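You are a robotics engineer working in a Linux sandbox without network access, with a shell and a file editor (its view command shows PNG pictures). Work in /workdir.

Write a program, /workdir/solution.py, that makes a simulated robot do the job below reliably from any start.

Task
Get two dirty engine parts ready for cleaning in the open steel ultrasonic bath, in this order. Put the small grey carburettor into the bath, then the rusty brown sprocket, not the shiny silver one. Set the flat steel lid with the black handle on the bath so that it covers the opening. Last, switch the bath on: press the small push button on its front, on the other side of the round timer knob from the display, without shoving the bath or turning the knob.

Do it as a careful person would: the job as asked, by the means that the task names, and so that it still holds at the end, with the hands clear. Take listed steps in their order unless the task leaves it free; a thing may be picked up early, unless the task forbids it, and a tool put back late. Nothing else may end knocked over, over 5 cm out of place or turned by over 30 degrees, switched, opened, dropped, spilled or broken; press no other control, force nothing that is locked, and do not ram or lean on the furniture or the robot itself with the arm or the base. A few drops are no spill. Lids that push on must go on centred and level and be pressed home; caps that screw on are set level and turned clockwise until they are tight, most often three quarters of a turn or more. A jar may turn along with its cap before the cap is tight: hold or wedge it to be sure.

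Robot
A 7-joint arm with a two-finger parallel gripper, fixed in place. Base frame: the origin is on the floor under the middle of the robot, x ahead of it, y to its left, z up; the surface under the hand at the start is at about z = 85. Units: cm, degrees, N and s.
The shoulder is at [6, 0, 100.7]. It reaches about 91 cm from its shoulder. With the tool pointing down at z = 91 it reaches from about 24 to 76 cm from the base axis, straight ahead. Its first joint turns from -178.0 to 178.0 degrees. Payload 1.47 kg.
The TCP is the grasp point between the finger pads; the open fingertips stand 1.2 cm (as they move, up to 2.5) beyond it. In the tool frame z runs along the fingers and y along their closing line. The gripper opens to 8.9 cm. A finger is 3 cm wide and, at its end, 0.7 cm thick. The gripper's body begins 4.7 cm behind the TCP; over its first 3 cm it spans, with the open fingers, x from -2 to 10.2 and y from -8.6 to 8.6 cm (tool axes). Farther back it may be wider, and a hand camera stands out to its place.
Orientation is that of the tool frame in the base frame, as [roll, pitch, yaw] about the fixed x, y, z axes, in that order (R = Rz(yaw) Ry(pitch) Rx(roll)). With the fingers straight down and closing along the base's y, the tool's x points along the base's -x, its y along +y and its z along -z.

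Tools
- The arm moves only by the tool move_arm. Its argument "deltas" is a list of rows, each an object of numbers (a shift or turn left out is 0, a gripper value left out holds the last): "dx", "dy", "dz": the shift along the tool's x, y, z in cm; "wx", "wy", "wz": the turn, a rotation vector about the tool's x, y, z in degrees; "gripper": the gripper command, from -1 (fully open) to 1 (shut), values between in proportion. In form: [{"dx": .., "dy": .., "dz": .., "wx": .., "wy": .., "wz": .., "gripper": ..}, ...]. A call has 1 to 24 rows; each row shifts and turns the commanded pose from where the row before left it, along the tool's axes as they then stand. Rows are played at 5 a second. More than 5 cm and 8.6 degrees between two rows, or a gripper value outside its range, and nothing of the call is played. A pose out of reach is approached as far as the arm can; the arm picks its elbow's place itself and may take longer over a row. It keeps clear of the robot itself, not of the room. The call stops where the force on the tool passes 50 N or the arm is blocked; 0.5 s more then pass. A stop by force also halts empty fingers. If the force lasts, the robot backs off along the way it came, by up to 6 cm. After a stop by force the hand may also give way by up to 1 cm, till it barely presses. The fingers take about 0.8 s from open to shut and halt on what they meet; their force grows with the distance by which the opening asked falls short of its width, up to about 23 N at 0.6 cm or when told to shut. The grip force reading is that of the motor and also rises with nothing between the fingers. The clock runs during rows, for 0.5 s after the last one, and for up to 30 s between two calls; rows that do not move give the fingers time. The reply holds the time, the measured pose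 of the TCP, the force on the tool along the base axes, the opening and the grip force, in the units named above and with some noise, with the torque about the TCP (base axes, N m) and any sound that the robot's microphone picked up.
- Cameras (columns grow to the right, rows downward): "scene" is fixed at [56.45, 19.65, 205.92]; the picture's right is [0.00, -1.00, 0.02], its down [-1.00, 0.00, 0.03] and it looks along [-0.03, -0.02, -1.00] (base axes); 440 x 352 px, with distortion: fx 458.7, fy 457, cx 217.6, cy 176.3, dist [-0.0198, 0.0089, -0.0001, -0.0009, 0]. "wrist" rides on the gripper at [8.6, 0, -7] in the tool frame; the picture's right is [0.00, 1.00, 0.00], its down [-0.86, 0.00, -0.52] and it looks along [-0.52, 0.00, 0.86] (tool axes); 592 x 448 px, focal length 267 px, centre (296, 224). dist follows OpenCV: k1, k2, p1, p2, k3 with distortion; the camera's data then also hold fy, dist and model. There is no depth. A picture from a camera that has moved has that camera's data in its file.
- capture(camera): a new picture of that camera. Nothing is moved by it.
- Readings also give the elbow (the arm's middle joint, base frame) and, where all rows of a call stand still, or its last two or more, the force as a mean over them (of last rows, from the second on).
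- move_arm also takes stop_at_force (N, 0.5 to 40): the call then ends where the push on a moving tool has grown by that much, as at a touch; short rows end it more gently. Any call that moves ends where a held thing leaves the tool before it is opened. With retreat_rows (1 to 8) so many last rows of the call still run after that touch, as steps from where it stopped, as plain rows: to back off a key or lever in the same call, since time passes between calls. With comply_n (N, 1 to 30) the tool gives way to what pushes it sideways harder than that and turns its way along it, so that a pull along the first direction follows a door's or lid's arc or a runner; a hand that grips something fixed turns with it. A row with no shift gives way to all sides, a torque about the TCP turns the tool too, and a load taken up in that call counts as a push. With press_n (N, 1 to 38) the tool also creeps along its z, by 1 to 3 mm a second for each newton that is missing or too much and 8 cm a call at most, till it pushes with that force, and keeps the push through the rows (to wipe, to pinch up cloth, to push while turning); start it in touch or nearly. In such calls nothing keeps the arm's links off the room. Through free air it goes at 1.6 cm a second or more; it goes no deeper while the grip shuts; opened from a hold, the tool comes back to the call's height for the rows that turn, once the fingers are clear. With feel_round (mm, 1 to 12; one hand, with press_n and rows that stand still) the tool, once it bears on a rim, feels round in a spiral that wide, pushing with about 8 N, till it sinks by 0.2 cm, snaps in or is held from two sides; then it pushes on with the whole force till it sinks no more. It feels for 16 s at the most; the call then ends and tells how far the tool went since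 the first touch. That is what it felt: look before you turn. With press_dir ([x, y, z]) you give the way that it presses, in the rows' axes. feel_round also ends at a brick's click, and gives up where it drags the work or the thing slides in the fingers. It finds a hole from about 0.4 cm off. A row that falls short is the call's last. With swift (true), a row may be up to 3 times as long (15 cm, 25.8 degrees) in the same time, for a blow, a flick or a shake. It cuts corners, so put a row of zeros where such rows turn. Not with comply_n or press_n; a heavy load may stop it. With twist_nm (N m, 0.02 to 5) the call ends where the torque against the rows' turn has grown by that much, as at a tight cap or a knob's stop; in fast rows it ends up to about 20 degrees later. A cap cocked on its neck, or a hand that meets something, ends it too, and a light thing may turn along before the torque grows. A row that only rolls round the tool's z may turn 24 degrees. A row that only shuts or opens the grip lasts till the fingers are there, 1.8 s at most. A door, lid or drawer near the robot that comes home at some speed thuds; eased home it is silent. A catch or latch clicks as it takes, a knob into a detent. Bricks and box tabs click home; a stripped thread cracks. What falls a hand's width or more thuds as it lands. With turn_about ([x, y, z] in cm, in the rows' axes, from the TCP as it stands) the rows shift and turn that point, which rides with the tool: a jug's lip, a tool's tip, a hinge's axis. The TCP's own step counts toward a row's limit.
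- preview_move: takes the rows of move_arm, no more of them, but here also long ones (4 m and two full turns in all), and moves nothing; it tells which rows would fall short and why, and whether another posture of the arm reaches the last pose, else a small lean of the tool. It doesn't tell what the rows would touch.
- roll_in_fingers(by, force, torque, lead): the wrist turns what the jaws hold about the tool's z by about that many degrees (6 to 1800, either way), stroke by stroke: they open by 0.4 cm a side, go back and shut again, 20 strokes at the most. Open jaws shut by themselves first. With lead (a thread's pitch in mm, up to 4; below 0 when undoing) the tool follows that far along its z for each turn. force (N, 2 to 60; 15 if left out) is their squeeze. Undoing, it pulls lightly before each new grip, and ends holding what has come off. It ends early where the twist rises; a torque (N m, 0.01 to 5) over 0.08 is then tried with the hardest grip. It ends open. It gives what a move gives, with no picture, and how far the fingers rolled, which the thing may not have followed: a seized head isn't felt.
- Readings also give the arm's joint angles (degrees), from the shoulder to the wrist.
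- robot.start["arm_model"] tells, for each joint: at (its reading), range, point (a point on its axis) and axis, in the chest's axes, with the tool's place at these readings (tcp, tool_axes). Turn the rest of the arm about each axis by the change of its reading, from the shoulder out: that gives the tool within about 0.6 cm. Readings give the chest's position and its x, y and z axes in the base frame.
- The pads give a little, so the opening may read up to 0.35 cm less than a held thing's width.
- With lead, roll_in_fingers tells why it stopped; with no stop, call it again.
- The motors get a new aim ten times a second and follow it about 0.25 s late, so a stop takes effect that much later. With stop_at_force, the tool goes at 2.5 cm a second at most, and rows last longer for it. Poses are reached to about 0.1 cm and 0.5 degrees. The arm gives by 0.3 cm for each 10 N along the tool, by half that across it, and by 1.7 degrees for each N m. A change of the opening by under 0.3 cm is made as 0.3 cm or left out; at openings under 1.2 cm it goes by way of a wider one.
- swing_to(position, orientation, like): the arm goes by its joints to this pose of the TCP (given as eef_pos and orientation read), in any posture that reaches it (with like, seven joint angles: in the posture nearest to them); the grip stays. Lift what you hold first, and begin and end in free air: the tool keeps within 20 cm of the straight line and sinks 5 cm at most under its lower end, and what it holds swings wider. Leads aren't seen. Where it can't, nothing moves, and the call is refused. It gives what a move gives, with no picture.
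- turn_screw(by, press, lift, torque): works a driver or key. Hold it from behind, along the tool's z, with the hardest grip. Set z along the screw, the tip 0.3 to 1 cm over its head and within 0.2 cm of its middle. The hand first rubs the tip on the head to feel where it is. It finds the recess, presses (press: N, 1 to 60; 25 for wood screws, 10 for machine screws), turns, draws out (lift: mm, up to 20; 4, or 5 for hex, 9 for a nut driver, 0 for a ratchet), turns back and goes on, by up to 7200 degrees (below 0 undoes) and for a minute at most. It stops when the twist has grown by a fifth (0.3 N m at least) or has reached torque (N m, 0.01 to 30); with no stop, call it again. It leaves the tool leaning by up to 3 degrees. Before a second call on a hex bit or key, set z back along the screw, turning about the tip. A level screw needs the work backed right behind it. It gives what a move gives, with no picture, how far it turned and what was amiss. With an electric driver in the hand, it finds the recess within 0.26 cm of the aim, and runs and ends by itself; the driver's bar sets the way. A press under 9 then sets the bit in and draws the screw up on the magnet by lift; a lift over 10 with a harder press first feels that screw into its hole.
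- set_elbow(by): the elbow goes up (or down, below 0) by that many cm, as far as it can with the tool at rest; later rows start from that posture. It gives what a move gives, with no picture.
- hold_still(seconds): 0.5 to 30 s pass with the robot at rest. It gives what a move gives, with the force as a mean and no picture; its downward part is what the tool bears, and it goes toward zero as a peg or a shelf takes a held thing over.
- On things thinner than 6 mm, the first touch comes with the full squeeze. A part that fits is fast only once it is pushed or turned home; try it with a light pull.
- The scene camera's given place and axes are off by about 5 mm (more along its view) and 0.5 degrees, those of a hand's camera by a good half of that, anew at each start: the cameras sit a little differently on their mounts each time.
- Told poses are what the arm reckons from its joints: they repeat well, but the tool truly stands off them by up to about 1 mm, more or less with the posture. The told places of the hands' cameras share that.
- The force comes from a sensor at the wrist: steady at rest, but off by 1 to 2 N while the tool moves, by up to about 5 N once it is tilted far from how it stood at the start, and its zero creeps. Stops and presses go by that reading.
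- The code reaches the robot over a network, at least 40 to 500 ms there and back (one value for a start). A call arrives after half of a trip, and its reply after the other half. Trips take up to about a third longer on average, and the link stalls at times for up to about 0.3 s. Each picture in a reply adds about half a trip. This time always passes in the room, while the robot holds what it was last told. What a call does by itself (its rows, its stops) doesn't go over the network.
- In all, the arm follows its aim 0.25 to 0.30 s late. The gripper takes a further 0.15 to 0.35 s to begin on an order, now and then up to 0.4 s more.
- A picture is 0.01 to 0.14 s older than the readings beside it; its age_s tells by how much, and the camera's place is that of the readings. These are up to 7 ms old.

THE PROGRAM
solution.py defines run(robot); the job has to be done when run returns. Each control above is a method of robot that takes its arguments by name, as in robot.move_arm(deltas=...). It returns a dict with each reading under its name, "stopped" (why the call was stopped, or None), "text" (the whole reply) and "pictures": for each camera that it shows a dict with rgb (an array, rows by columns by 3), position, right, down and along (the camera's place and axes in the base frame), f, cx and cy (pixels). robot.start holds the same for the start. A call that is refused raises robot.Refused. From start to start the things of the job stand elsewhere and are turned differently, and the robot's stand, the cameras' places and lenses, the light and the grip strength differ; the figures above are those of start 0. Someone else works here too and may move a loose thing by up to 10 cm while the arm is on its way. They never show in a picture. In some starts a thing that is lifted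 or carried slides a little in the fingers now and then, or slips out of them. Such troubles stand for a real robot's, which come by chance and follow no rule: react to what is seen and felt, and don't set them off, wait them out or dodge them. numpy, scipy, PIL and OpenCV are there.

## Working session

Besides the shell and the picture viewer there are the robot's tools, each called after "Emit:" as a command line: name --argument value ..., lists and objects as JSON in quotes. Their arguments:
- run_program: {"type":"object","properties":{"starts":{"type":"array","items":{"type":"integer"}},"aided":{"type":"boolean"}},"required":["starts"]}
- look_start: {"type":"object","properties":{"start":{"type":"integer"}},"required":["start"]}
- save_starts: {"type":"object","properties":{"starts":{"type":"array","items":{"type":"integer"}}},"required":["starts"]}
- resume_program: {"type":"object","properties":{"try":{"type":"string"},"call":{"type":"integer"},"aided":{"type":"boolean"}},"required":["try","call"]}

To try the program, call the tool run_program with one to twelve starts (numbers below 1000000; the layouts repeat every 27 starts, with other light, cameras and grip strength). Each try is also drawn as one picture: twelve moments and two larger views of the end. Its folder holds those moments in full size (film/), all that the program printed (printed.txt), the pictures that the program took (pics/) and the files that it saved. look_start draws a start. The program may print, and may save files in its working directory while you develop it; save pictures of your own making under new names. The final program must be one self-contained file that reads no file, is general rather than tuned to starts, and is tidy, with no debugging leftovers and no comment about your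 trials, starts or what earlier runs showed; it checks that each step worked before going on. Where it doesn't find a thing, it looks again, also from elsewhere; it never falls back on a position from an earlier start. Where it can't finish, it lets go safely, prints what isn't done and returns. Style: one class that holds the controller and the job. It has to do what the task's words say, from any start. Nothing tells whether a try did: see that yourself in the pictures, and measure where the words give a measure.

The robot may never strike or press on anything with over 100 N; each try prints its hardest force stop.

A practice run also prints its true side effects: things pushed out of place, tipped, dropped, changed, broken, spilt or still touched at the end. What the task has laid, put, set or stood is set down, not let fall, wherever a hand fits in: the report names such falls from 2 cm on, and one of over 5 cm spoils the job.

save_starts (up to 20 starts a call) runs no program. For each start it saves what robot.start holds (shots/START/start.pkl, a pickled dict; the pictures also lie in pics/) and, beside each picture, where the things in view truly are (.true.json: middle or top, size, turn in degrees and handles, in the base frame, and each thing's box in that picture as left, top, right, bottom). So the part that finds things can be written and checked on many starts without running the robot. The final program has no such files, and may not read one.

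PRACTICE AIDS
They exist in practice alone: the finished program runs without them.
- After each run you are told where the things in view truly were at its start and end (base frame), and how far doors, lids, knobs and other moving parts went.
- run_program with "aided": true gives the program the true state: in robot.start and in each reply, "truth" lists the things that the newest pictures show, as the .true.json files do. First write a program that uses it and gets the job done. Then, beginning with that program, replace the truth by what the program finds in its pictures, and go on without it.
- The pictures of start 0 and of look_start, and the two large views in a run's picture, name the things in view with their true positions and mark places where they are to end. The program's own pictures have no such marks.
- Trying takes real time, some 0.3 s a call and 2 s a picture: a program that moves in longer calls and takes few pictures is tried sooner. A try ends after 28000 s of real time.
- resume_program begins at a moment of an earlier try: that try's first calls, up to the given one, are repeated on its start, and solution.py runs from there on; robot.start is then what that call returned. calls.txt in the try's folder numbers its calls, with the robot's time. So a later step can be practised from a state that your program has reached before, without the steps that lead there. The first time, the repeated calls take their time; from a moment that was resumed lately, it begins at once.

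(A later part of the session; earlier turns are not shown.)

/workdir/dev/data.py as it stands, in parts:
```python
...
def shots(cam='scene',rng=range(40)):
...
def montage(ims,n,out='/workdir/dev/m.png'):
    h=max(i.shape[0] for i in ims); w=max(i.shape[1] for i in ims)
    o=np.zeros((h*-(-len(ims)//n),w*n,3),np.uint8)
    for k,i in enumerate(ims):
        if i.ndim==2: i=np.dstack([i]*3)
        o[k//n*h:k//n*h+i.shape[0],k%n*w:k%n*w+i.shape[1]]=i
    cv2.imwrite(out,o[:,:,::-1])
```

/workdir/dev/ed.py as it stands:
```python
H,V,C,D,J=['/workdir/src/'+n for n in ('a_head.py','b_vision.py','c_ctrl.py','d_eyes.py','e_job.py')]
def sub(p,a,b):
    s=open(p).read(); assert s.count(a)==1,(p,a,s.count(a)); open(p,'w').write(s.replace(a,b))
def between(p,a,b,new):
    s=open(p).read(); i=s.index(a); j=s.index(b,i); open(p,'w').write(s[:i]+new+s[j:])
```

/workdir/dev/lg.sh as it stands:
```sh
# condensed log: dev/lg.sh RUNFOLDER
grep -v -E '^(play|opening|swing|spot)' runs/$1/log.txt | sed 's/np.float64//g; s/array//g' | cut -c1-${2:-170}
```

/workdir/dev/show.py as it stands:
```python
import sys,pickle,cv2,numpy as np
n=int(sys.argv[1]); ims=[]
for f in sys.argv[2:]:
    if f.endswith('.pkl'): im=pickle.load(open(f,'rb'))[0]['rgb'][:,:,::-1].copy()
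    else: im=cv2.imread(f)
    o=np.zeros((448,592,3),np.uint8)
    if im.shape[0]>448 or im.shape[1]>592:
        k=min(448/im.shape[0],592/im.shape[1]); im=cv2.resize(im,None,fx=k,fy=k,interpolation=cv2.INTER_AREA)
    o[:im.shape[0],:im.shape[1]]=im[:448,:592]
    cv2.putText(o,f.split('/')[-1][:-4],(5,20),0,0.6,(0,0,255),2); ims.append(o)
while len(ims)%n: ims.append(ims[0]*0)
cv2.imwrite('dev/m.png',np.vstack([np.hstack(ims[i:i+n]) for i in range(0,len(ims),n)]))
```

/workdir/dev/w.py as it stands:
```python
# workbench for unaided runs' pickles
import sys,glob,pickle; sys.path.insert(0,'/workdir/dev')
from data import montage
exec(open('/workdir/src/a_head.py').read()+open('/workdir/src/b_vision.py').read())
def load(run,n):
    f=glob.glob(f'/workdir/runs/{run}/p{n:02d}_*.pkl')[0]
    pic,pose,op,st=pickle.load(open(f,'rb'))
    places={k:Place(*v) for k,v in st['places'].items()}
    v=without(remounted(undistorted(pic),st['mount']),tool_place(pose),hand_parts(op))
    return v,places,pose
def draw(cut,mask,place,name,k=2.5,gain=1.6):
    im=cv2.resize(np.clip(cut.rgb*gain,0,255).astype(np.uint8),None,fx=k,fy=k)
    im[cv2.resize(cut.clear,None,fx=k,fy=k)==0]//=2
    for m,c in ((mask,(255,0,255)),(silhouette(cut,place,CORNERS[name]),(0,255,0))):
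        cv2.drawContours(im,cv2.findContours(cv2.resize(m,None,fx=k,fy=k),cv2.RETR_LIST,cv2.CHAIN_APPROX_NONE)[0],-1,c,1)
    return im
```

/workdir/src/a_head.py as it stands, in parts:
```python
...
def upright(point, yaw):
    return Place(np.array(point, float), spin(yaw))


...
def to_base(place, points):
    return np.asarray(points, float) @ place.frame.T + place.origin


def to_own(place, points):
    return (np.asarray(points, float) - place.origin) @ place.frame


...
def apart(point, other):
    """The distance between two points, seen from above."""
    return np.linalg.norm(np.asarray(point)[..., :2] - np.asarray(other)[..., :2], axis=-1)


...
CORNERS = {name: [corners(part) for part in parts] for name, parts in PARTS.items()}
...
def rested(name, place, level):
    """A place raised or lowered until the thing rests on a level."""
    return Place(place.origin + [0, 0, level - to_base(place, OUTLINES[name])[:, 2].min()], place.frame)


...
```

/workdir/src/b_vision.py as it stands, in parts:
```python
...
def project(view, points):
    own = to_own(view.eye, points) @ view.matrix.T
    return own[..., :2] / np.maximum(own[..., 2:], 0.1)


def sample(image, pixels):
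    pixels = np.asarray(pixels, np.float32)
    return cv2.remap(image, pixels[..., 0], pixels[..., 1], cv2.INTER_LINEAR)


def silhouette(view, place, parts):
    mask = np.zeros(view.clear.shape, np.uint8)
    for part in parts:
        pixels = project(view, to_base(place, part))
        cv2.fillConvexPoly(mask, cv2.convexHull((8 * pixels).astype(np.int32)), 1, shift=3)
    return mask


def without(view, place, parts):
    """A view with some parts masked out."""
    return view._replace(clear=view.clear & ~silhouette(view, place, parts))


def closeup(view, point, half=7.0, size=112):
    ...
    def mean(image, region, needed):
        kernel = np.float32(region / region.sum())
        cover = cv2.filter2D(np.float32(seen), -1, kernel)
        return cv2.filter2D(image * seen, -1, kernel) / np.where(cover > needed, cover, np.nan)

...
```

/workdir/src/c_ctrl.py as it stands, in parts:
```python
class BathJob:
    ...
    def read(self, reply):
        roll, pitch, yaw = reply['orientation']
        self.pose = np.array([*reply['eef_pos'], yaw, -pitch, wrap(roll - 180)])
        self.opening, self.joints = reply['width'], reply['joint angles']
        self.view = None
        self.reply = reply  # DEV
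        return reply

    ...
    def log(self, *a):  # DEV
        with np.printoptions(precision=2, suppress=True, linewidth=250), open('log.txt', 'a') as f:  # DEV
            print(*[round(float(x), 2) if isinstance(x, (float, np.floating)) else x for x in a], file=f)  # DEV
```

View /workdir/dev/m.png

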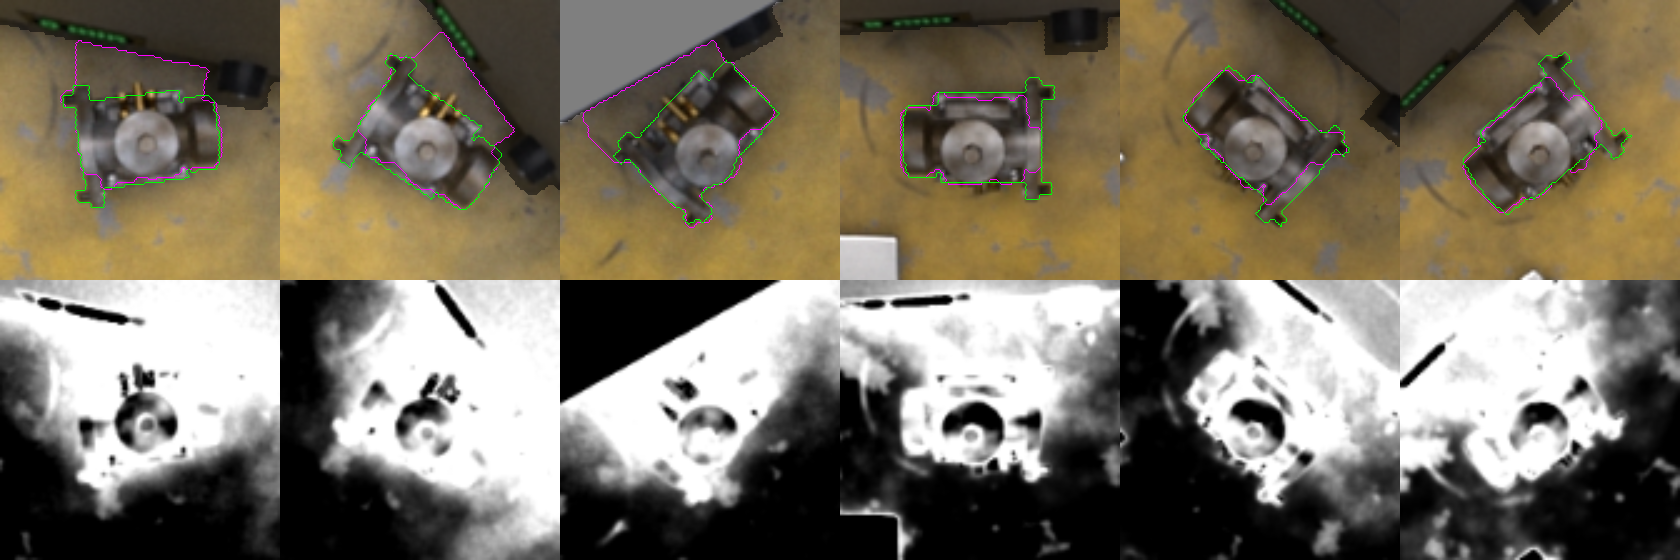

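```bash
cd /workdir; sh dev/lg.sh 031_start129 | sed -n '/^pic 1[0-9] look_from_find/,$p' | grep -A9 -m1 '^lid'; echo; grep -v -E '^(opening|swing)' runs/031_start130/log.txt | sed 's/np.float64//g; s/array//g' | cut -c1-200| grep -A26 -B2 -m1 'slipped'; echo; for s in 123 124; do grep -v -E '^(spot|swing|pic)' runs/031_start$s/log.txt | sed 's/np.float64//g; s/array//g' | cut -c1-230| sed -n '/^FOUND sprocket/,/^FOUND lid/p' | grep -v -E '^(bath|FOUND bath|part|confirm|tank)' | tail -$([ $s = 123 ] && echo 20 || echo 32); echo; done
```

```text
lid [0.99 0.85]
FOUND lid [63.49 38.91 85.  ] -0.12 0.0
grasp lid Grasp(merit=(5.947900772094727), pose=([63.48, 38.4 , 89.04, -0.12, -0.  , 20.  ]), width=0.9, opening=3.0) 5.95
pic 13 confirm_take
confirm lid 0.89
pic 14 confirm_take
confirm lid 0.0
SETBACK the lid is no longer where it was
pic 15 look_from_check_bath
pic 16 look_from_find

berth [ 65.53 -46.13  94.46 -45.1   13.5    0.  ] [2.25 1.82 9.46] (([-0.78, -1.5 ,  6.5 ]), ([5.31, 4.4 , 7.91])) [0.25 0.45 0.71 1.34 1.8  2.16 2.86 2.7  2.35 2.72 3.57] [0.48 0.22 0.72 1.85 1.77 1.
play [ 55.91 -37.   109.55  45.03   9.77   0.06] -> [ 55.87 -36.99 109.51  45.3    9.7    0.  ] [0.4, -0.1, -0.1] 4.67 [-32.  36. -17.  48.  20.  98. -89.] stopped in row 20: the held thing left the t
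SETBACK the sprocket slipped out of the fingers
play [ 60.84 -39.65 117.55 -35.9   20.1    0.  ] -> [ 60.81 -39.61 117.51 -35.9   20.1    0.1 ] [-0.1, 0.6, 0.3] 4.67 [-23.  36. -29.  41.  20.  86.  -6.]   107.6
pic 11 look_from_check_bath
tank sprocket []
play [ 52.63 -34.59 104.52 -36.55  20.     0.  ] -> [ 52.63 -34.63 104.56 -36.4   20.1   -0.1 ] [-0.2, 0.4, 0.5] 8.83 [-35.   5.  -2. 105.   0.  50.  -0.]   113.8
pic 12 look_from_find
spot sprocket []
play [ 30.71 -36.42 120.71 -55.83  32.     0.  ] -> [ 30.72 -36.45 120.67 -55.9   31.8    0.2 ] [-0.6, 0.9, 0.6] 8.83 [-45. -29.  -8. 117.  -6.  60.   4.]   117.2
pic 13 look_from_clues
spot sprocket [(0.24, [17.0, -58.5, 85.0]), (0.2, [0.5, -74.5, 85.0])]
play [ 16.25 -54.54 104.52 -79.35  20.     0.  ] -> [ 16.18 -54.57 104.5  -79.3   20.1    0.1 ] [-0.2, 0.8, 0.5] 8.83 [-55.  -0. -24. 111.   0.  49.  -0.]   121.2
pic 14 look_from_find
spot sprocket [(0.17, [2.5, -70.0, 85.0])]
play [  2.7  -65.97 104.52 -92.86  20.     0.  ] -> [  2.78 -65.91 104.59 -92.7   19.9   -0.5 ] [-0.2, 0.8, 0.3] 8.83 [-69.  23. -30.  83.  14.  57.  -8.]   124.2
pic 15 look_from_find
spot sprocket [(0.2, [10.5, -63.5, 85.0]), (0.2, [32.0, -71.5, 85.0]), (0.17, [29.5, -80.0, 85.0])]
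play [ 10.21 -59.48 104.52 -85.95  20.     0.  ] -> [ 10.15 -59.48 104.56 -86.3   20.5    0.3 ] [-0.3, 0.9, 0.5] 8.83 [-59.   8. -29. 102.   6.  50.  -4.]   126.8
pic 16 look_from_find
spot sprocket [(0.24, [8.0, -67.5, 85.0]), (0.15, [-9.5, -81.5, 85.0])]
play [ 30.62 -67.71 104.52 -70.01  20.     0.  ] -> [ 30.69 -67.69 104.47 -70.    19.9    0.  ] [-0.5, 0.6, 0.2] 8.83 [-58.  38. -20.  60.  14.  65.  -6.]   130.3
pic 17 look_from_find
spot sprocket []
play [  7.88 -63.47 104.52 -88.3   20.     0.  ] -> [  7.78 -63.43 104.55 -88.4   19.9    0.4 ] [-0.2, 0.9, 0.5] 8.83 [-63.  17. -30.  91.  12.  54.  -7.]   133.6
pic 18 look_from_find
spot sprocket [(0.21, [6.5, -65.0, 85.0]), (0.16, [-13.5, -84.5, 85.0])]
part sprocket 0.0 [  6.5 -65.   85. ] 0.0
play [  0.8  -70.48 104.52 -94.22  20.     0.  ] -> [  0.8  -70.5  104.46 -94.2   19.9    0.  ] [-0.2, 1.1, 0.5] 8.83 [-76.  35. -29.  66.  20.  63.  -9.]   136.4

play [52.48  2.39 85.56  2.97  0.    0.  ] -> [52.49  2.37 86.62  3.4  -0.1  -0.3 ] [-0.1, 0.1, 1.0] 7.8 [  9.   7.  -6. 126.   1.  47.  -1.] stopped in row 11: the force on the tool changed by as much   102.2
play [52.49  2.37 87.07  3.4  -0.1  -0.3 ] -> [52.47  2.39 87.1   2.9  -0.   -0.3 ] [0.1, -0.2, 0.3] 7.8 [  9.   6.  -6. 126.   1.  48.  -0.]   104.0
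opening 4.7 5.98 21.9 [0.0, 0.5, 0.3] [52.47  2.41 87.1   2.9  -0.   -0.2 ]
play [52.47  2.42 93.6   2.9   0.   -0.2 ] -> [52.44  2.42 93.58  2.9  -0.   -0.3 ] [-0.1, 0.5, -1.1] 5.98 [  9.   1.  -6. 121.  -0.  58.   0.]   107.6
berth [85.1   9.11 96.23  0.16 24.    7.  ] [ 1.76  2.98 11.23] (([-1.51,  0.27,  7.7 ]), ([ 4.54,  5.85, 10.27])) [0.12 0.15 0.59 1.1  1.6  2.1  2.29 3.03 4.26 4.95] [0.47 0.23 0.33 1.59 1.62 1.61 2.31 1.78 1.67 2.29]
play [ 82.6    9.11 109.23   0.16  33.     7.  ] -> [ 82.54   9.22 109.19   0.    33.     7.2 ] [-0.1, 1.2, 0.0] 5.88 [ 8. 39. -4. 55.  8. 53.  1.]   121.1
play [ 84.1    9.11 100.23   0.16  27.     7.  ] -> [ 84.13   9.01 100.36   0.4   27.     6.9 ] [0.0, 1.3, -0.2] 5.88 [ 7. 49. -3. 49.  8. 54.  0.]   125.6
play [85.74  9.11 99.03  0.16 28.    7.  ] -> [85.14  9.03 98.94  0.4  28.2   6.9 ] [-0.5, 1.1, 0.2] 5.88 [ 7. 51. -3. 48.  8. 52.  0.] stopped in row 19: the force on the tool changed by as much   130.0
wall True -0.05
play [84.99  9.1  99.03  0.16 28.    7.  ] -> [85.01  9.08 99.08 -0.3  27.9   7.4 ] [0.0, 1.1, 0.0] 5.88 [ 7. 51. -3. 48.  8. 52.  1.]   130.8
play [85.05  9.1  96.41  0.13 24.24  7.02] -> [85.01  9.09 96.97  0.5  24.7   6.7 ] [0.0, 1.0, -0.1] 5.88 [ 6. 56. -2. 41.  8. 58.  1.] stopped in row 17: the force on the tool changed by as much   134.7
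down [-0.04 -0.02  2.44  0.34  0.7  -0.3 ]
opening 6.98 6.96 0.2 [0.0, 1.1, 0.8] [85.03  9.08 97.15  0.5  24.7   6.7 ]
play [ 82.53   9.08 109.15   0.5   31.7    4.2 ] -> [ 82.52   9.07 109.1    0.4   31.7    4.4 ] [0.1, 1.1, 0.4] 6.96 [ 9. 41. -5. 52.  5. 56.  3.]   138.8
play [ 73.56   9.6  116.56   8.3   29.7    0.  ] -> [ 73.53   9.6  116.55   8.3   29.6   -0.3 ] [0.1, 1.7, 0.2] 6.96 [11. 21. -4. 69.  2. 61. -1.]   140.6
opening 8.9 8.86 0.1 [-0.2, 1.1, 0.3] [ 73.54   9.61 116.56   8.3   29.6   -0.2 ]
IN TANK sprocket 0.83 [85.3   9.35 91.  ] [1.53 3.17 6.  ] 0.0
play [ 55.46  27.06 104.52  28.7   20.     0.  ] -> [ 55.51  27.14 104.46  28.6   20.     0.  ] [0.0, 1.4, 0.7] 8.86 [ 23.   2.   6. 109.  -0.  49.   0.]   146.5
lid [0.98 0.88]
FOUND lid [58.75 28.84 85.  ] 66.38 0.0

opening 7.8 7.76 0.1 [0.8, -0.4, 0.1] [ 45.99  -4.11 104.47  -5.8   19.9    0.2 ]
play [50.2  -4.43 93.06 -5.72  0.    0.  ] -> [50.2  -4.44 93.15 -5.7  -0.2  -0.1 ] [0.1, 0.2, -0.2] 7.76 [ 12.  -2. -17. 126.  -1.  57.   1.]   78.2
play [50.2  -4.43 87.56 -5.72  0.    0.  ] -> [50.23 -4.44 87.49 -5.7  -0.2  -0.1 ] [0.1, 0.1, 0.3] 7.76 [ 11.   3. -17. 130.   1.  48.  -1.]   81.9
play [50.2  -4.43 85.56 -5.72  0.    0.  ] -> [50.25 -4.47 86.65 -5.7   0.3   0.2 ] [-0.2, 0.2, 0.6] 7.76 [ 11.   3. -17. 131.   2.  45.  -1.] stopped in row 10: the force on the tool changed by as much   84.9
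play [50.25 -4.47 87.1  -5.7   0.3   0.2 ] -> [50.2  -4.46 87.12 -5.7   0.4   0.3 ] [0.2, 0.0, 0.3] 7.76 [ 11.   3. -17. 131.   2.  46.  -1.]   86.8
opening 4.7 6.01 27.5 [0.0, -0.8, 1.5] [50.21 -4.49 87.17 -5.7   0.4   0.3 ]
play [50.2  -4.5  93.67 -5.7   0.4   0.3 ] -> [50.2  -4.46 93.63 -5.7   0.4   0.3 ] [0.1, 0.2, -0.8] 6.01 [ 11.  -3. -17. 126.  -1.  57.   0.]   90.5
berth [85.09  3.53 95.38 -0.06 22.5   0.  ] [ 2.31  3.03 10.38] (([-0.78,  0.22,  6.9 ]), ([5.31, 5.85, 9.18])) [0.08 0.14 0.44 1.08 1.58 2.08 2.58 3.37 3.64 3.98] [0.31 0.28 0.38 1.67 1.72 1.72 1.68 1.61 2.29 1.69]
play [ 82.09   3.53 108.38  -0.06  29.     0.  ] -> [ 64.72  -0.5  103.77  -2.1   17.9   -0.1 ] [0.7, -0.7, 0.3] 4.68 [ 12.   8. -14. 102.   2.  53.   1.] stopped in row 8: the held thing left the tool; the commande thud 98.9
SETBACK the sprocket slipped out of the fingers
play [ 73.38   5.23 116.61   4.1   30.2    0.  ] -> [ 73.41   5.23 116.62   4.3   30.1    0.  ] [1.2, -0.7, 0.5] 4.68 [ 13.  19. -11.  72.   4.  59.  -2.]   101.2
opening 8.9 8.88 0.1 [1.2, -0.9, 0.5] [ 73.41   5.27 116.61   4.3   30.2    0.  ]
play [ 60.69  -0.47 104.52  -0.48  20.     0.  ] -> [ 60.6   -0.48 104.54  -0.5   20.3    0.1 ] [1.4, -0.6, 0.4] 8.88 [ 12.  -2. -12. 113.  -0.  49.   0.]   106.2
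play [ 56.47  -1.85 104.52  -2.09  20.     0.  ] -> [ 56.51  -1.88 104.48  -2.1   19.9   -0.2 ] [0.9, -0.5, 0.3] 8.88 [ 11. -10. -12. 121.  -3.  49.   2.]   108.6
FOUND sprocket [60.5 -2.  85. ] 0.0 0.0
grasp sprocket Grasp(merit=8.5, pose=([ 61.22,  -2.45,  87.56, -32.09,   0.  ,   0.  ]), width=6.1, opening=7.8) 8.5
opening 7.8 7.8 0.1 [1.0, -0.4, 0.2] [ 56.54  -1.85 104.49  -2.1   19.9   -0.2 ]
play [ 61.22  -2.45  93.06 -32.09   0.     0.  ] -> [ 61.18  -2.37  93.11 -32.2   -0.3    0.1 ] [0.2, 0.1, 0.2] 7.8 [  8.  18. -12. 100.   4.  62.  27.]   113.3
play [ 61.22  -2.45  87.56 -32.09   0.     0.  ] -> [ 61.18  -2.49  87.47 -32.1    0.3   -0.3 ] [0.1, 0.2, 0.1] 7.8 [  8.  21. -12. 105.   5.  54.  26.]   117.0
play [ 61.22  -2.45  85.56 -32.09   0.     0.  ] -> [ 61.2   -2.47  86.64 -32.1    0.1    0.1 ] [-0.1, 0.0, 1.0] 7.8 [  8.  22. -12. 106.   6.  53.  26.] stopped in row 10: the force on the tool changed by as much   120.0
play [ 61.2   -2.47  87.09 -32.1    0.1    0.1 ] -> [ 61.17  -2.46  87.14 -32.1    0.1    0.1 ] [0.1, 0.3, 0.0] 7.8 [  8.  22. -12. 106.   5.  53.  26.]   121.9
opening 4.7 5.92 28.1 [-0.1, 0.5, 0.8] [ 61.17  -2.45  87.17 -32.1    0.1    0.1 ]
play [ 61.17  -2.45  93.67 -32.1    0.1    0.1 ] -> [ 61.19  -2.53  93.63 -32.1   -0.2    0.1 ] [0.1, 0.1, -0.9] 5.92 [  8.  18. -12. 100.   4.  63.  27.]   125.8
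berth [85.05  4.02 95.6  -0.09 22.5   7.  ] [ 1.8   2.95 10.6 ] (([-1.51,  0.2 ,  7.1 ]), ([4.54, 5.85, 9.52])) [0.11 0.15 0.54 1.09 1.59 2.09 2.06 2.67 3.96 4.63] [0.36 0.12 0.22 1.5  1.54 1.54 2.26 1.73 1.63 2.27]
play [ 82.55   4.52 108.6   -0.09  31.5    7.  ] -> [ 82.47   4.56 108.52   0.    31.6    7.  ] [1.4, -0.8, 0.0] 4.68 [ 5. 39. -6. 55. 12. 55. -5.] stopped in row 21: the held thing left the tool; the command  138.5
SETBACK the sprocket slipped out of the fingers
play [ 73.38   5.23 116.61   4.1   30.2    0.  ] -> [ 73.41   5.25 116.56   4.1   30.3   -0.1 ] [1.2, -0.6, -0.4] 4.68 [12. 19. -9. 73.  4. 59. -2.]   140.7
opening 8.9 8.88 0.0 [1.2, -0.8, 0.1] [ 73.43   5.24 116.61   4.1   30.4    0.  ]
IN TANK sprocket 0.85 [85.65  7.13 91.  ] [-1.29  3.57  6.  ] 0.0
play [ 51.2   31.68 104.52  35.03  20.     0.  ] -> [ 51.08  31.65 104.6   35.1   20.     0.  ] [0.5, -0.4, 0.5] 8.88 [ 29.  -1.   6. 112.   0.  49.  -0.]   148.3
lid [1.   0.85]
FOUND lid [53.58 34.52 85.  ] 105.23 0.0
```

```bash
cd /workdir; python dev/show.py 3 runs/031_start130/p1[123]_*.pkl runs/031_start129/p1[34]_*.pkl $(ls runs/031_start130/pics/*scene.png | sed -n 2p); grep -E '^(spot|pic)' runs/031_start130/log.txt | grep -A1 -E 'clues' | grep spot | head -10 | cut -c1-150
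```

```text
spot sprocket [(0.24, [17.0, -58.5, 85.0]), (0.2, [0.5, -74.5, 85.0])]
spot sprocket [(0.2, [18.0, -59.5, 85.0])]
spot sprocket []
spot sprocket [(0.24, [16.5, -58.0, 85.0])]
spot sprocket [(0.23, [3.0, -72.0, 85.0]), (0.19, [14.0, -57.5, 85.0]), (0.17, [-21.0, -96.0, 85.0])]
spot sprocket [(0.21, [15.0, -60.0, 85.0])]
spot sprocket []
spot sprocket [(0.21, [22.0, -62.5, 85.0])]
spot sprocket [(0.24, [17.0, -58.5, 85.0]), (0.2, [0.5, -74.5, 85.0])]
spot sprocket [(0.2, [18.0, -59.5, 85.0])]
```

View /workdir/dev/m.png

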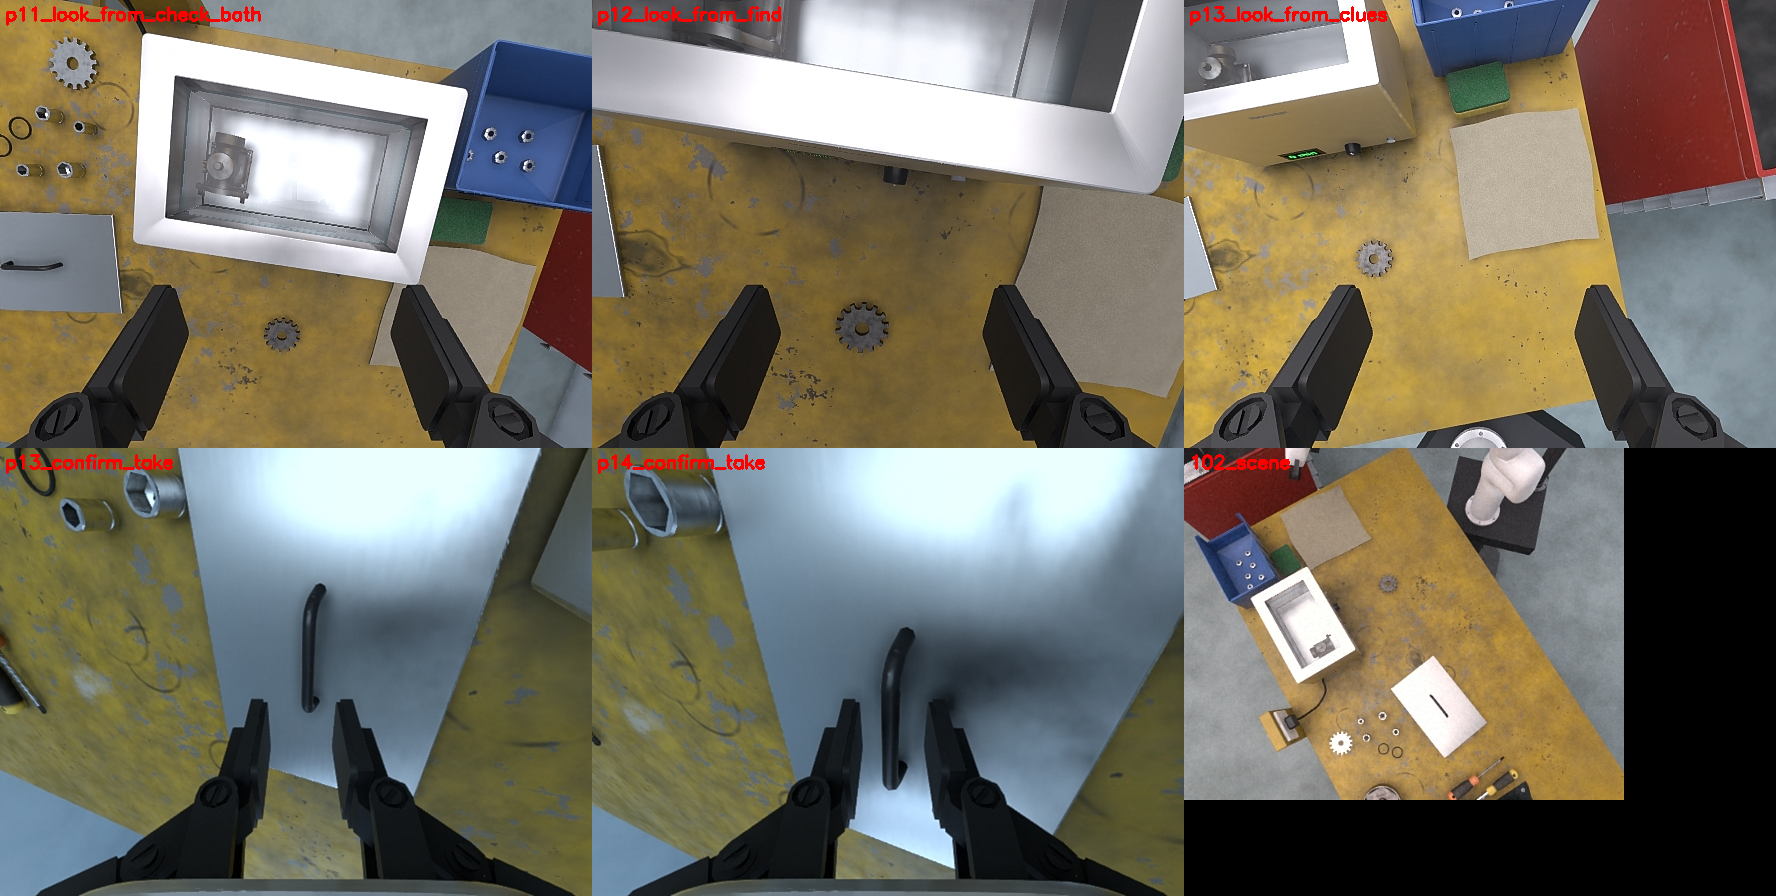

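```bash
cd /workdir
for s in 122 128; do grep -B3 -m2 'SETBACK the arm fell' runs/031_start$s/log.txt | cut -c1-190; done; cd /tmp/mk; for m in 4 5; do echo mode $m; grep -E 'no way|no free|no room|SLACK|fell|met|short|on$|down\.' m$m.txt | cut -c1-130; done; cd /workdir/dev; python - <<'E'
from w import *
import json
from data import shots
v,pl,_=load('031_start129',14); print(v.clear.mean(), without(v,pl['bath'],CORNERS['bath']).clear.mean())
R={k:[] for k in ('carburettor','sprocket','lid')}
for n,s,p,T in shots(rng=range(27)):
    b=upright([*T['bath']['centre'][:2],85],T['bath']['yaw'])
    if to_own(b,[6,0,0])[1]>0: b=upright(b.origin,T['bath']['yaw']+180)
    for k in R: R[k].append(to_own(b,T[k]['centre'])[:2])
for k in R: print(k,np.min(R[k],0).round(),np.max(R[k],0).round(), np.sort(np.array(R[k])[:,1])[-6:].round(1))
for t in json.load(open('/workdir/shots/0/pics/000_scene.true.json'))['things']:
    if 'sprocket' in t['name']: print(t)
E
```

```text
play [ -1.59  18.65 115.   137.6   17.2    0.4 ] -> [ -1.65  18.61 114.97 137.7   17.3    0.4 ] [0.0, 0.0, -0.3] 8.88 [106. -63.  -3. 135.   7.  94. -32.]   104.4
swing [ -1.59  18.65 115.   137.6   17.2    0.4 ] [ -1.61  18.65 115.   137.7   17.3    0.4 ] [98.5, -62.6, -0.2, 134.6, 11.0, 94.6, -37.1] None
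play [ -7.97  20.23 104.95 124.59  10.     0.  ] -> [ -2.39  19.02 113.64 135.7   16.1    0.4 ] [0.1, 0.3, 0.0] 8.88 [ 98. -62.   2. 137.  12.  93. -35.]   106.5
SETBACK the arm fell short of its aim
--
play [ -1.55  18.65 115.   137.9   17.3   -0.1 ] -> [ -1.54  18.57 115.   137.9   17.4    0.  ] [0.1, 0.4, 0.0] 8.88 [ 85. -63.   4. 134.  18.  97. -47.]   210.9
swing [ -1.55  18.65 115.   137.9   17.3   -0.1 ] [ -1.54  18.6  115.   137.9   17.3    0.  ] [98.3, -62.8, 0.0, 134.7, 10.9, 94.6, -37.4] None
play [ -7.97  20.23 104.95 124.59  10.     0.  ] -> [ -2.4   18.96 113.55 136.    16.3    0.  ] [0.5, 0.0, 0.3] 8.88 [ 97. -63.   2. 137.  12.  93. -36.]   213.1
SETBACK the arm fell short of its aim
play [ -0.4   19.07 115.   127.4   15.2   -0.1 ] -> [ -0.34  18.98 115.04 127.4   15.3   -0.1 ] [-0.1, 0.2, 0.0] 8.87 [ 72. -64.   9. 133.  20. 100. -45.]   54.1
swing [ -0.4   19.07 115.   127.4   15.2   -0.1 ] [ -0.44  19.05 115.01 127.4   15.2    0.  ] [94.6, -62.1, 1.8, 133.9, 9.6, 95.1, -29.9] None
play [ -6.02  20.2  104.95 120.76  10.     0.  ] -> [ -1.89  19.58 112.13 125.5   13.9   -0.1 ] [0.0, 0.2, 0.0] 8.87 [ 94. -63.   5. 139.  11.  92. -27.]   56.9
SETBACK the arm fell short of its aim
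--
play [ -0.76  16.78 115.   125.5   13.9   -0.1 ] -> [ -0.76  16.77 114.94 125.5   14.    -0.1 ] [-0.1, 0.2, 0.2] 8.87 [ 94. -65.   3. 134.  10.  99. -27.]   59.7
swing [ -0.76  16.78 115.   125.5   13.9   -0.1 ] [ -0.76  16.78 114.95 125.5   13.9    0.  ] [95.3, -65.1, 2.9, 134.0, 9.3, 98.6, -26.3] None
play [ 49.47  50.76 117.34  49.5   19.7   -0.1 ] -> [ -0.31  21.13 115.22 119.4   14.3   -0.2 ] [-0.3, -0.1, 0.3] 8.87 [ 93. -58.   4. 132.   9.  93. -23.]   62.0
SETBACK the arm fell short of its aim
mode 4
3 4s 69 |there is no way to grasp the carburettor|grasp the carburettor:
12 3s 41 |there is no way to grasp the carburettor|grasp the carburettor:
mode 5
3 4s 57 |gc w2.9 p12 h4.9|x-6.5 y-0.9 p12 l7 c0.50/0.87 n8|fall-0.1|there is no way to grasp the sprocket|to grasp the sprocket:
7 4s 54 |gc w2.8 p12 h4.9|x-6.8 y-1.0 p15 l7 c0.49/0.91 n8|fall-0.1|there is no way to grasp the sprocket|to grasp the sprocket:
8 3s 61 |gc w2.8 p12 h4.9|x-6.7 y-0.9 p12 l7 c0.48/0.90 n8|fall-0.1|there is no way to grasp the sprocket|to grasp the sprocket:
10 3s 54 |gc w2.8 p12 h4.9|x-6.8 y-1.0 p15 l7 c0.49/0.91 n8|fall-0.1|there is no way to grasp the sprocket|to grasp the sprocket:
11 3s 53 |gc w2.8 p18 h4.9|x-6.6 y-0.9 p20 l7 c0.41/0.89 n8|fall-0.1|there is no way to grasp the sprocket|to grasp the sprocket:
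15 4s 56 |gc w2.8 p18 h4.9|x-6.9 y-1.1 p18 l14 c0.50/0.92 n8|fall-0.1|there is no way to grasp the sprocket|to grasp the sprocket:
19 3s 55 |gc w2.9 p12 h4.9|x-6.5 y-0.9 p12 l7 c0.50/0.87 n8|fall-0.1|there is no way to grasp the sprocket|to grasp the sprocket:
20 4s 55 |gc w2.8 p12 h5.1|x-5.3 y-1.1 p12 l7 c0.50/1.27 n8|fall-0.1|there is no way to grasp the sprocket|to grasp the sprocket:
22 5s 56 |gc w2.8 p12 h5.1|x-6.9 y-1.1 p12 l14 c0.48/0.92 n8|fall-0.1|there is no way to grasp the sprocket|to grasp the sprocket:
23 3s 59 |gc w2.8 p12 h5.1|x5.8 y-0.9 p12 l-7 c0.50/1.04 n8|fall-0.1|there is no way to grasp the sprocket|to grasp the sprocket:
24 3s 56 |gc w2.8 p14 h4.9|x-6.8 y-0.9 p15 l7 c0.48/0.90 n8|fall-0.1|there is no way to grasp the sprocket|to grasp the sprocket:
26 4s 53 |gc w2.8 p15 h4.9|x-6.7 y-0.9 p16 l7 c0.50/0.90 n8|fall-0.1|there is no way to grasp the sprocket|to grasp the sprocket:
0.7467008023648649 0.0
carburettor [-21. -44.] [13. -5.] [-19.7 -19.4 -19.4 -17.7 -14.9  -4.6]
sprocket [-10. -44.] [ 31. -15.] [-20.6 -18.8 -17.8 -17.2 -15.6 -15.4]
lid [-42. -33.] [-18. -14.] [-23.4 -21.3 -21.  -19.9 -17.5 -13.7]
{'name': 'worn drive sprocket', 'centre': [38.9, -12.3, 85.3], 'size': [6.1, 6.1, 0.6], 'yaw': 167.0, 'tilt': 0, 'foot_top_z': [85.0, 85.6], 'box': [318, 214, 343, 237]}
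```

```bash
cd /workdir/dev; python - <<'E'
from ed import *
sub(V,'''    for part in parts:
        pixels = project(view, to_base(place, part))
        cv2.fillConvexPoly(mask, cv2.convexHull((8 * pixels).astype(np.int32)), 1, shift=3)
    return mask
''','''    for part in parts:
        own = to_own(view.eye, to_base(place, part))
        if own[:, 2].min() < 1:     # cut off what lies behind the camera
            ahead, behind = own[own[:, 2] >= 1][:, None], own[own[:, 2] < 1]
            cuts = ahead + (behind - ahead) * (ahead[..., 2:] - 1) / (ahead - behind)[..., 2:]
            own = np.vstack([*ahead, *cuts, np.empty((0, 3))])
        if len(own):
            pixels = own @ view.matrix[:2].T / own[:, 2:]
            cv2.fillConvexPoly(mask, cv2.convexHull((8 * pixels).astype(np.int32)), 1, shift=3)
    return mask
''')
E
python - <<'E'
from w import *
print(pickle.load(open('/workdir/shots/0/start.pkl','rb'))['arm_model']['range'])
v,pl,_=load('031_start129',14); print(v.clear.mean(), without(v,pl['bath'],CORNERS['bath']).clear.mean())
ims=[]
def top(v,c,z=85.6):
    g=np.arange(-5,5,.04); P=np.dstack([*np.meshgrid(g+c[0],g+c[1]),np.full((250,250),z)])
    return sample(v.rgb,project(v,P))
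def spec(v,c):
    best=[]
    th=np.radians(np.arange(0,360,2.)); r=np.arange(2.2,3.8,.1)
    g=np.log(v.rgb.astype(np.float32)+10)
    out=[]
    for dx in np.arange(-.8,.81,.1):
      for dy in np.arange(-.8,.81,.1):
        P=np.dstack([c[0]+dx+r[:,None]*np.cos(th),c[1]+dy+r[:,None]*np.sin(th),np.full((len(r),len(th)),85.6)])
        F=np.abs(np.fft.rfft(sample(g,project(v,P)),axis=1)).sum(2)[:,11:19]/90
        i=np.unravel_index(F.argmax(),F.shape); out.append((F.max(),i[1]+11,r[i[0]],dx,dy,F[:,i[1]].round(1)))
    print(max(out,key=lambda o:o[0]))
v,pl,_=load('031_start130',12); ims.append(top(v,(44.8,-25.4))); spec(v,(44.8,-25.4))
v,pl,_=load('031_start130',11); ims.append(top(v,(44.8,-25.4)))
v,pl,_=load('031_start119',7); c=to_base(pl['bath'],[-33,9.8,0]); 
v,pl,_=load('031_start119',6); c=(92,44); ims.append(top(v,c)); spec(v,c)
v,pl,_=load('031_start119',9); ims.append(top(v,(47.7,19.6))); spec(v,(47.7,19.6))
montage(ims,4)
E
```

```text
[[-175.0, 175.0], [-116.0, 118.0], [-175.0, 175.0], [-3.0, 181.0], [-175.0, 175.0], [-95.0, 178.0], [-175.0, 175.0]]
0.7467008023648649 0.7467008023648649
(np.float32(1.2227451), np.int64(14), np.float64(3.000000000000001), np.float64(0.09999999999999976), np.float64(-0.1000000000000002), array([0.3, 0.4, 0.3, 0.1, 0.4, 0.3, 0.4, 0.8, 1.2, 0.8, 0.2, 0.1, 0.1,
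       0. , 0. , 0. ], dtype=float32))
(np.float32(1.241729), np.int64(15), np.float64(3.000000000000001), np.float64(0.2999999999999996), np.float64(-2.220446049250313e-16), array([0. , 0. , 0. , 0. , 0.1, 0.4, 0.7, 1.1, 1.2, 1.2, 1.1, 0.8, 0.6,
       0.3, 0.1, 0.1], dtype=float32))
(np.float32(0.7840395), np.int64(13), np.float64(2.7000000000000006), np.float64(-2.220446049250313e-16), np.float64(0.09999999999999976), array([0. , 0. , 0.2, 0.4, 0.7, 0.8, 0.8, 0.7, 0.6, 0.3, 0. , 0.1, 0.1,
       0. , 0. , 0. ], dtype=float32))
```

View /workdir/dev/m.png

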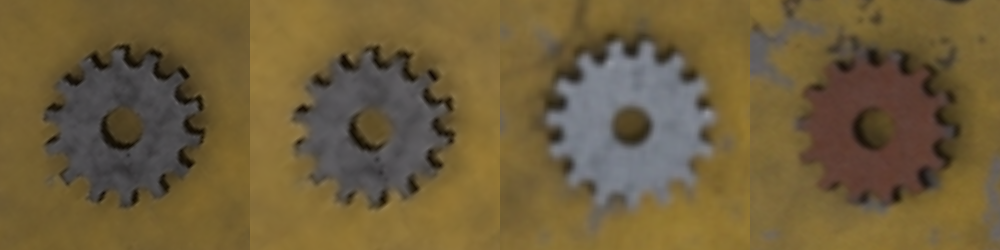

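```bash
cd /workdir/dev; cat > mkset.py <<'E'
# test set of close views: (tag, name, view(unhidden), true place or None, centre)
from w import *
from data import items,shots
mounts=pickle.load(open('mounts.pkl','rb'))
L={n:T for n,s,p,T in shots(rng=range(27))}
out=[]
import re
for d in sorted(glob.glob('/workdir/runs/02[345]_*')+glob.glob('/workdir/runs/031_*')):
    run=d.split('/')[-1]; T=L[int(run.split('start')[1])%27]
    log=open(d+'/log.txt').read().split('\n'); pic=None; group=[]
    for l in log:
        m=re.match(r'pic (\d+) (\S+)',l)
        if m: pic=int(m[1]); tag=m[2]
        m=re.match(r'part (\w+) ([\d.]+) \[(.*?)\] ([\d.]+)',l)
        if m:
            if tag!='look_from_measure_part' : group=[]; out.append([run,m[1],group,None])
            if pic not in group: group.append(pic)
            out[-1][3]=(float(m[2]),np.array(m[3].split(),float),float(m[4]))
res=[]
for run,name,group,(sc,o,tilt) in out:
    T=L[int(run.split('start')[1])%27][name]
    true=None
    if apart(T['centre'],o)<1 and tilt<1: true=rested(name,upright([*T['centre'][:2],0],T['yaw']),85)
    if run=='031_start119' and apart(o,[68.7,11.9])<4: true=rested(name,upright([68.7,11.9,0],108),85)
    key=(run,name,tuple(np.round(o[:2]/4)))
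    if key in [r[0] for r in res]: continue
    views=[]
    for n in group:
        v,pl,_=load(run,n); views.append(without(v,pl['bath'],CORNERS['bath']))
    res.append((key,name,[tuple(v._replace(eye=tuple(v.eye))) for v in views],None if true is None else tuple(true),sc,o,tilt,group))
    if true is None and name=='carburettor' or sc<.8: print(run,name,group,sc,o,tilt,true is not None)
pickle.dump(res,open('set1.pkl','wb')); print(len(res))
E
python mkset.py
```

```text
023_start0 carburettor [8, 9, 10] 0.78 [59.63 29.85 88.85] 0.0 False
024_start10 carburettor [91, 92, 93] 0.59 [49.55  2.24 88.85] 0.0 False
024_start10 carburettor [122] 0.0 [ 77.   -23.    88.85] 0.0 False
024_start4 carburettor [29, 30] 0.87 [56.23 -1.73 88.85] 0.0 False
024_start8 carburettor [26, 27] 0.93 [41.03 -0.7  88.85] 0.0 False
024_start9 carburettor [12, 13] 0.91 [46.13 22.71 88.85] 0.0 False
031_start121 carburettor [7, 8] 0.93 [28.99 18.77 88.85] 0.0 False
031_start121 carburettor [12, 13] 0.92 [25.92 20.68 88.85] 0.0 False
031_start122 carburettor [2] 0.25 [58.57 61.95 88.85] 0.0 False
031_start122 carburettor [5, 6, 7] 0.64 [50.95 37.6  88.85] 0.0 True
031_start122 carburettor [10] 0.22 [ 89.45 -22.13  88.85] 0.0 False
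031_start122 carburettor [11, 12] 0.61 [ 69.55 -21.2   88.7 ] 76.96 False
031_start122 carburettor [18] 0.74 [88.89 -0.96 88.59] 70.36 False
031_start122 carburettor [21] 0.0 [-3.   25.5  88.85] 0.0 False
031_start122 carburettor [25, 26, 27] 0.62 [40.53 18.77 88.85] 0.0 False
031_start122 carburettor [28] 0.0 [62.5  32.   88.85] 0.0 False
031_start122 carburettor [29] 0.25 [ 89.59 -21.05  88.85] 0.0 False
031_start122 carburettor [31, 32] 0.63 [ 70.63 -20.11  88.58] 69.12 False
031_start122 carburettor [39] 0.04 [ 68.85 -16.22  88.85] 0.0 False
031_start122 carburettor [46, 47] 0.58 [52.58 39.74 89.09] 69.04 False
031_start122 carburettor [59] 0.64 [27.42 -2.21 88.85] 0.0 False
031_start122 carburettor [65] 0.55 [49.65 38.59 88.85] 0.0 False
031_start122 carburettor [78] 0.17 [ 71.17 -15.82  88.85] 0.0 False
031_start125 carburettor [2] 0.23 [84.36 26.3  88.85] 0.0 False
031_start125 carburettor [5] 0.0 [66.    6.   88.85] 0.0 False
031_start125 carburettor [8] 0.0 [66.5   6.5  88.85] 0.0 False
031_start125 carburettor [12] 0.0 [ 61.   -60.    88.85] 0.0 False
031_start125 carburettor [13] 0.0 [ 53.5  -69.    88.85] 0.0 False
031_start128 carburettor [5, 6] 0.41 [56.78 -6.61 88.43] 64.35 False
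031_start128 carburettor [18, 19] 0.92 [27.91 66.62 88.85] 0.0 False
031_start130 sprocket [18] 0.0 [  6.5 -65.   85. ] 0.0 False
91
```

```bash
cd /workdir; for s in 125 128; do grep -E '^(spot carb|pic|part|FOUND c)' runs/031_start$s/log.txt | sed '/FOUND c/q' | cut -c1-140 | grep -v '^pic' | head -16; echo; done; python dev/show.py 3 runs/031_start125/pics/000_scene.png runs/031_start125/p04_*.pkl runs/031_start128/pics/000_scene.png runs/031_start122/pics/000_scene.png runs/031_start122/p08_*.pkl runs/031_start122/p18_*.pkl
```

```text
spot carburettor [(0.43, [82.0, 26.0, 88.8]), (0.43, [84.0, 63.5, 88.8]), (0.4, [95.5, 31.0, 88.8]), (0.33, [90.0, -7.5, 88.8])]
spot carburettor [(0.72, [95.5, 51.5, 88.8]), (0.65, [85.5, 61.0, 88.8]), (0.32, [69.0, 25.5, 88.8]), (0.32, [82.0, 25.5, 88.8])]
part carburettor 0.23 [84.36 26.3  88.85] 0.0
spot carburettor [(0.46, [64.5, 9.5, 88.8]), (0.4, [56.5, 35.5, 88.8]), (0.33, [80.0, 25.5, 88.8]), (0.22, [82.5, 42.0, 88.8])]
spot carburettor [(0.51, [63.0, 5.0, 88.8]), (0.36, [62.5, -58.5, 88.8]), (0.35, [54.5, 32.5, 88.8]), (0.24, [66.0, 15.5, 88.8])]
spot carburettor [(0.48, [66.0, 6.0, 88.8]), (0.35, [56.0, 32.0, 88.8]), (0.33, [43.5, 14.5, 88.8]), (0.23, [67.0, 14.5, 88.8])]
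part carburettor 0.0 [66.    6.   88.85] 0.0
spot carburettor [(0.89, [35.5, 24.5, 88.8]), (0.49, [60.0, 9.0, 88.8]), (0.29, [21.0, 9.5, 88.8]), (0.23, [21.0, 18.0, 88.8])]
spot carburettor [(0.36, [56.0, 32.0, 88.8]), (0.33, [66.0, 7.0, 88.8]), (0.33, [43.5, 16.0, 88.8]), (0.21, [66.5, 14.0, 88.8])]
spot carburettor [(0.42, [66.5, 6.5, 88.8]), (0.32, [56.5, 33.0, 88.8]), (0.29, [76.0, -15.5, 88.8]), (0.24, [67.5, 17.5, 88.8])]
part carburettor 0.0 [66.5   6.5  88.85] 0.0
spot carburettor [(0.28, [71.0, -63.0, 88.8]), (0.27, [86.0, -52.0, 88.8]), (0.27, [50.5, -63.5, 88.8]), (0.27, [47.0, -47.0, 88.8])]
spot carburettor [(0.44, [41.0, -49.5, 88.8]), (0.25, [54.0, -70.0, 88.8]), (0.24, [55.0, -78.0, 88.8]), (0.23, [71.5, -59.0, 88.8])]
spot carburettor [(0.41, [40.0, -40.0, 88.8]), (0.34, [67.5, -48.5, 88.8]), (0.31, [69.0, -37.5, 88.8]), (0.28, [55.5, -59.0, 88.8])]
spot carburettor [(0.39, [51.0, -90.5, 88.8]), (0.33, [72.0, -60.5, 88.8]), (0.27, [51.0, -62.0, 88.8]), (0.27, [45.5, -47.5, 88.8])]
part carburettor 0.0 [ 61.   -60.    88.85] 0.0

spot carburettor [(0.59, [59.0, 0.5, 88.8]), (0.56, [20.0, 95.5, 88.8]), (0.48, [34.5, 66.5, 88.8]), (0.47, [-0.5, 89.0, 88.8])]
spot carburettor [(0.51, [35.0, -6.5, 88.8]), (0.37, [72.0, -7.0, 88.8]), (0.27, [68.5, 6.0, 88.8])]
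spot carburettor [(0.5, [60.5, -7.5, 88.8]), (0.34, [87.5, 3.5, 88.8]), (0.31, [81.0, 14.5, 88.8]), (0.22, [83.5, -31.0, 88.8])]
spot carburettor [(0.3, [84.0, -8.0, 88.8]), (0.3, [71.0, 31.5, 88.8]), (0.28, [63.5, 1.5, 88.8]), (0.21, [74.5, 11.5, 88.8])]
spot carburettor [(0.66, [35.5, -8.5, 88.8]), (0.49, [57.0, -7.5, 88.8]), (0.3, [67.0, 3.0, 88.8]), (0.29, [71.0, -9.5, 88.8])]
part carburettor 0.76 [56.93 -6.5  88.46] 60.13
part carburettor 0.41 [56.78 -6.61 88.43] 64.35
spot carburettor [(0.33, [78.0, -9.0, 88.8]), (0.26, [59.5, -2.0, 88.8]), (0.22, [70.0, 7.5, 88.8])]
spot carburettor [(0.66, [0.0, 25.5, 88.8]), (0.57, [35.5, 66.5, 88.8]), (0.49, [10.0, 18.0, 88.8]), (0.47, [1.0, 87.5, 88.8])]
spot carburettor [(0.4, [8.5, 14.5, 88.8]), (0.32, [-6.5, 21.0, 88.8]), (0.3, [-11.0, 34.5, 88.8]), (0.27, [-17.5, 4.5, 88.8])]
spot carburettor [(0.79, [35.5, 65.0, 88.8]), (0.48, [51.5, 42.0, 88.8]), (0.41, [95.5, -3.0, 88.8]), (0.41, [43.5, 50.0, 88.8])]
spot carburettor [(0.51, [35.0, 66.5, 88.8]), (0.34, [41.5, 54.0, 88.8]), (0.24, [35.0, 81.0, 88.8]), (0.23, [45.5, 68.5, 88.8])]
part carburettor 0.92 [35.69 67.24 88.85] 0.0
part carburettor 0.91 [35.68 67.19 88.85] 0.0
FOUND carburettor [35.68 67.19 88.85] -133.56 0.0
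```

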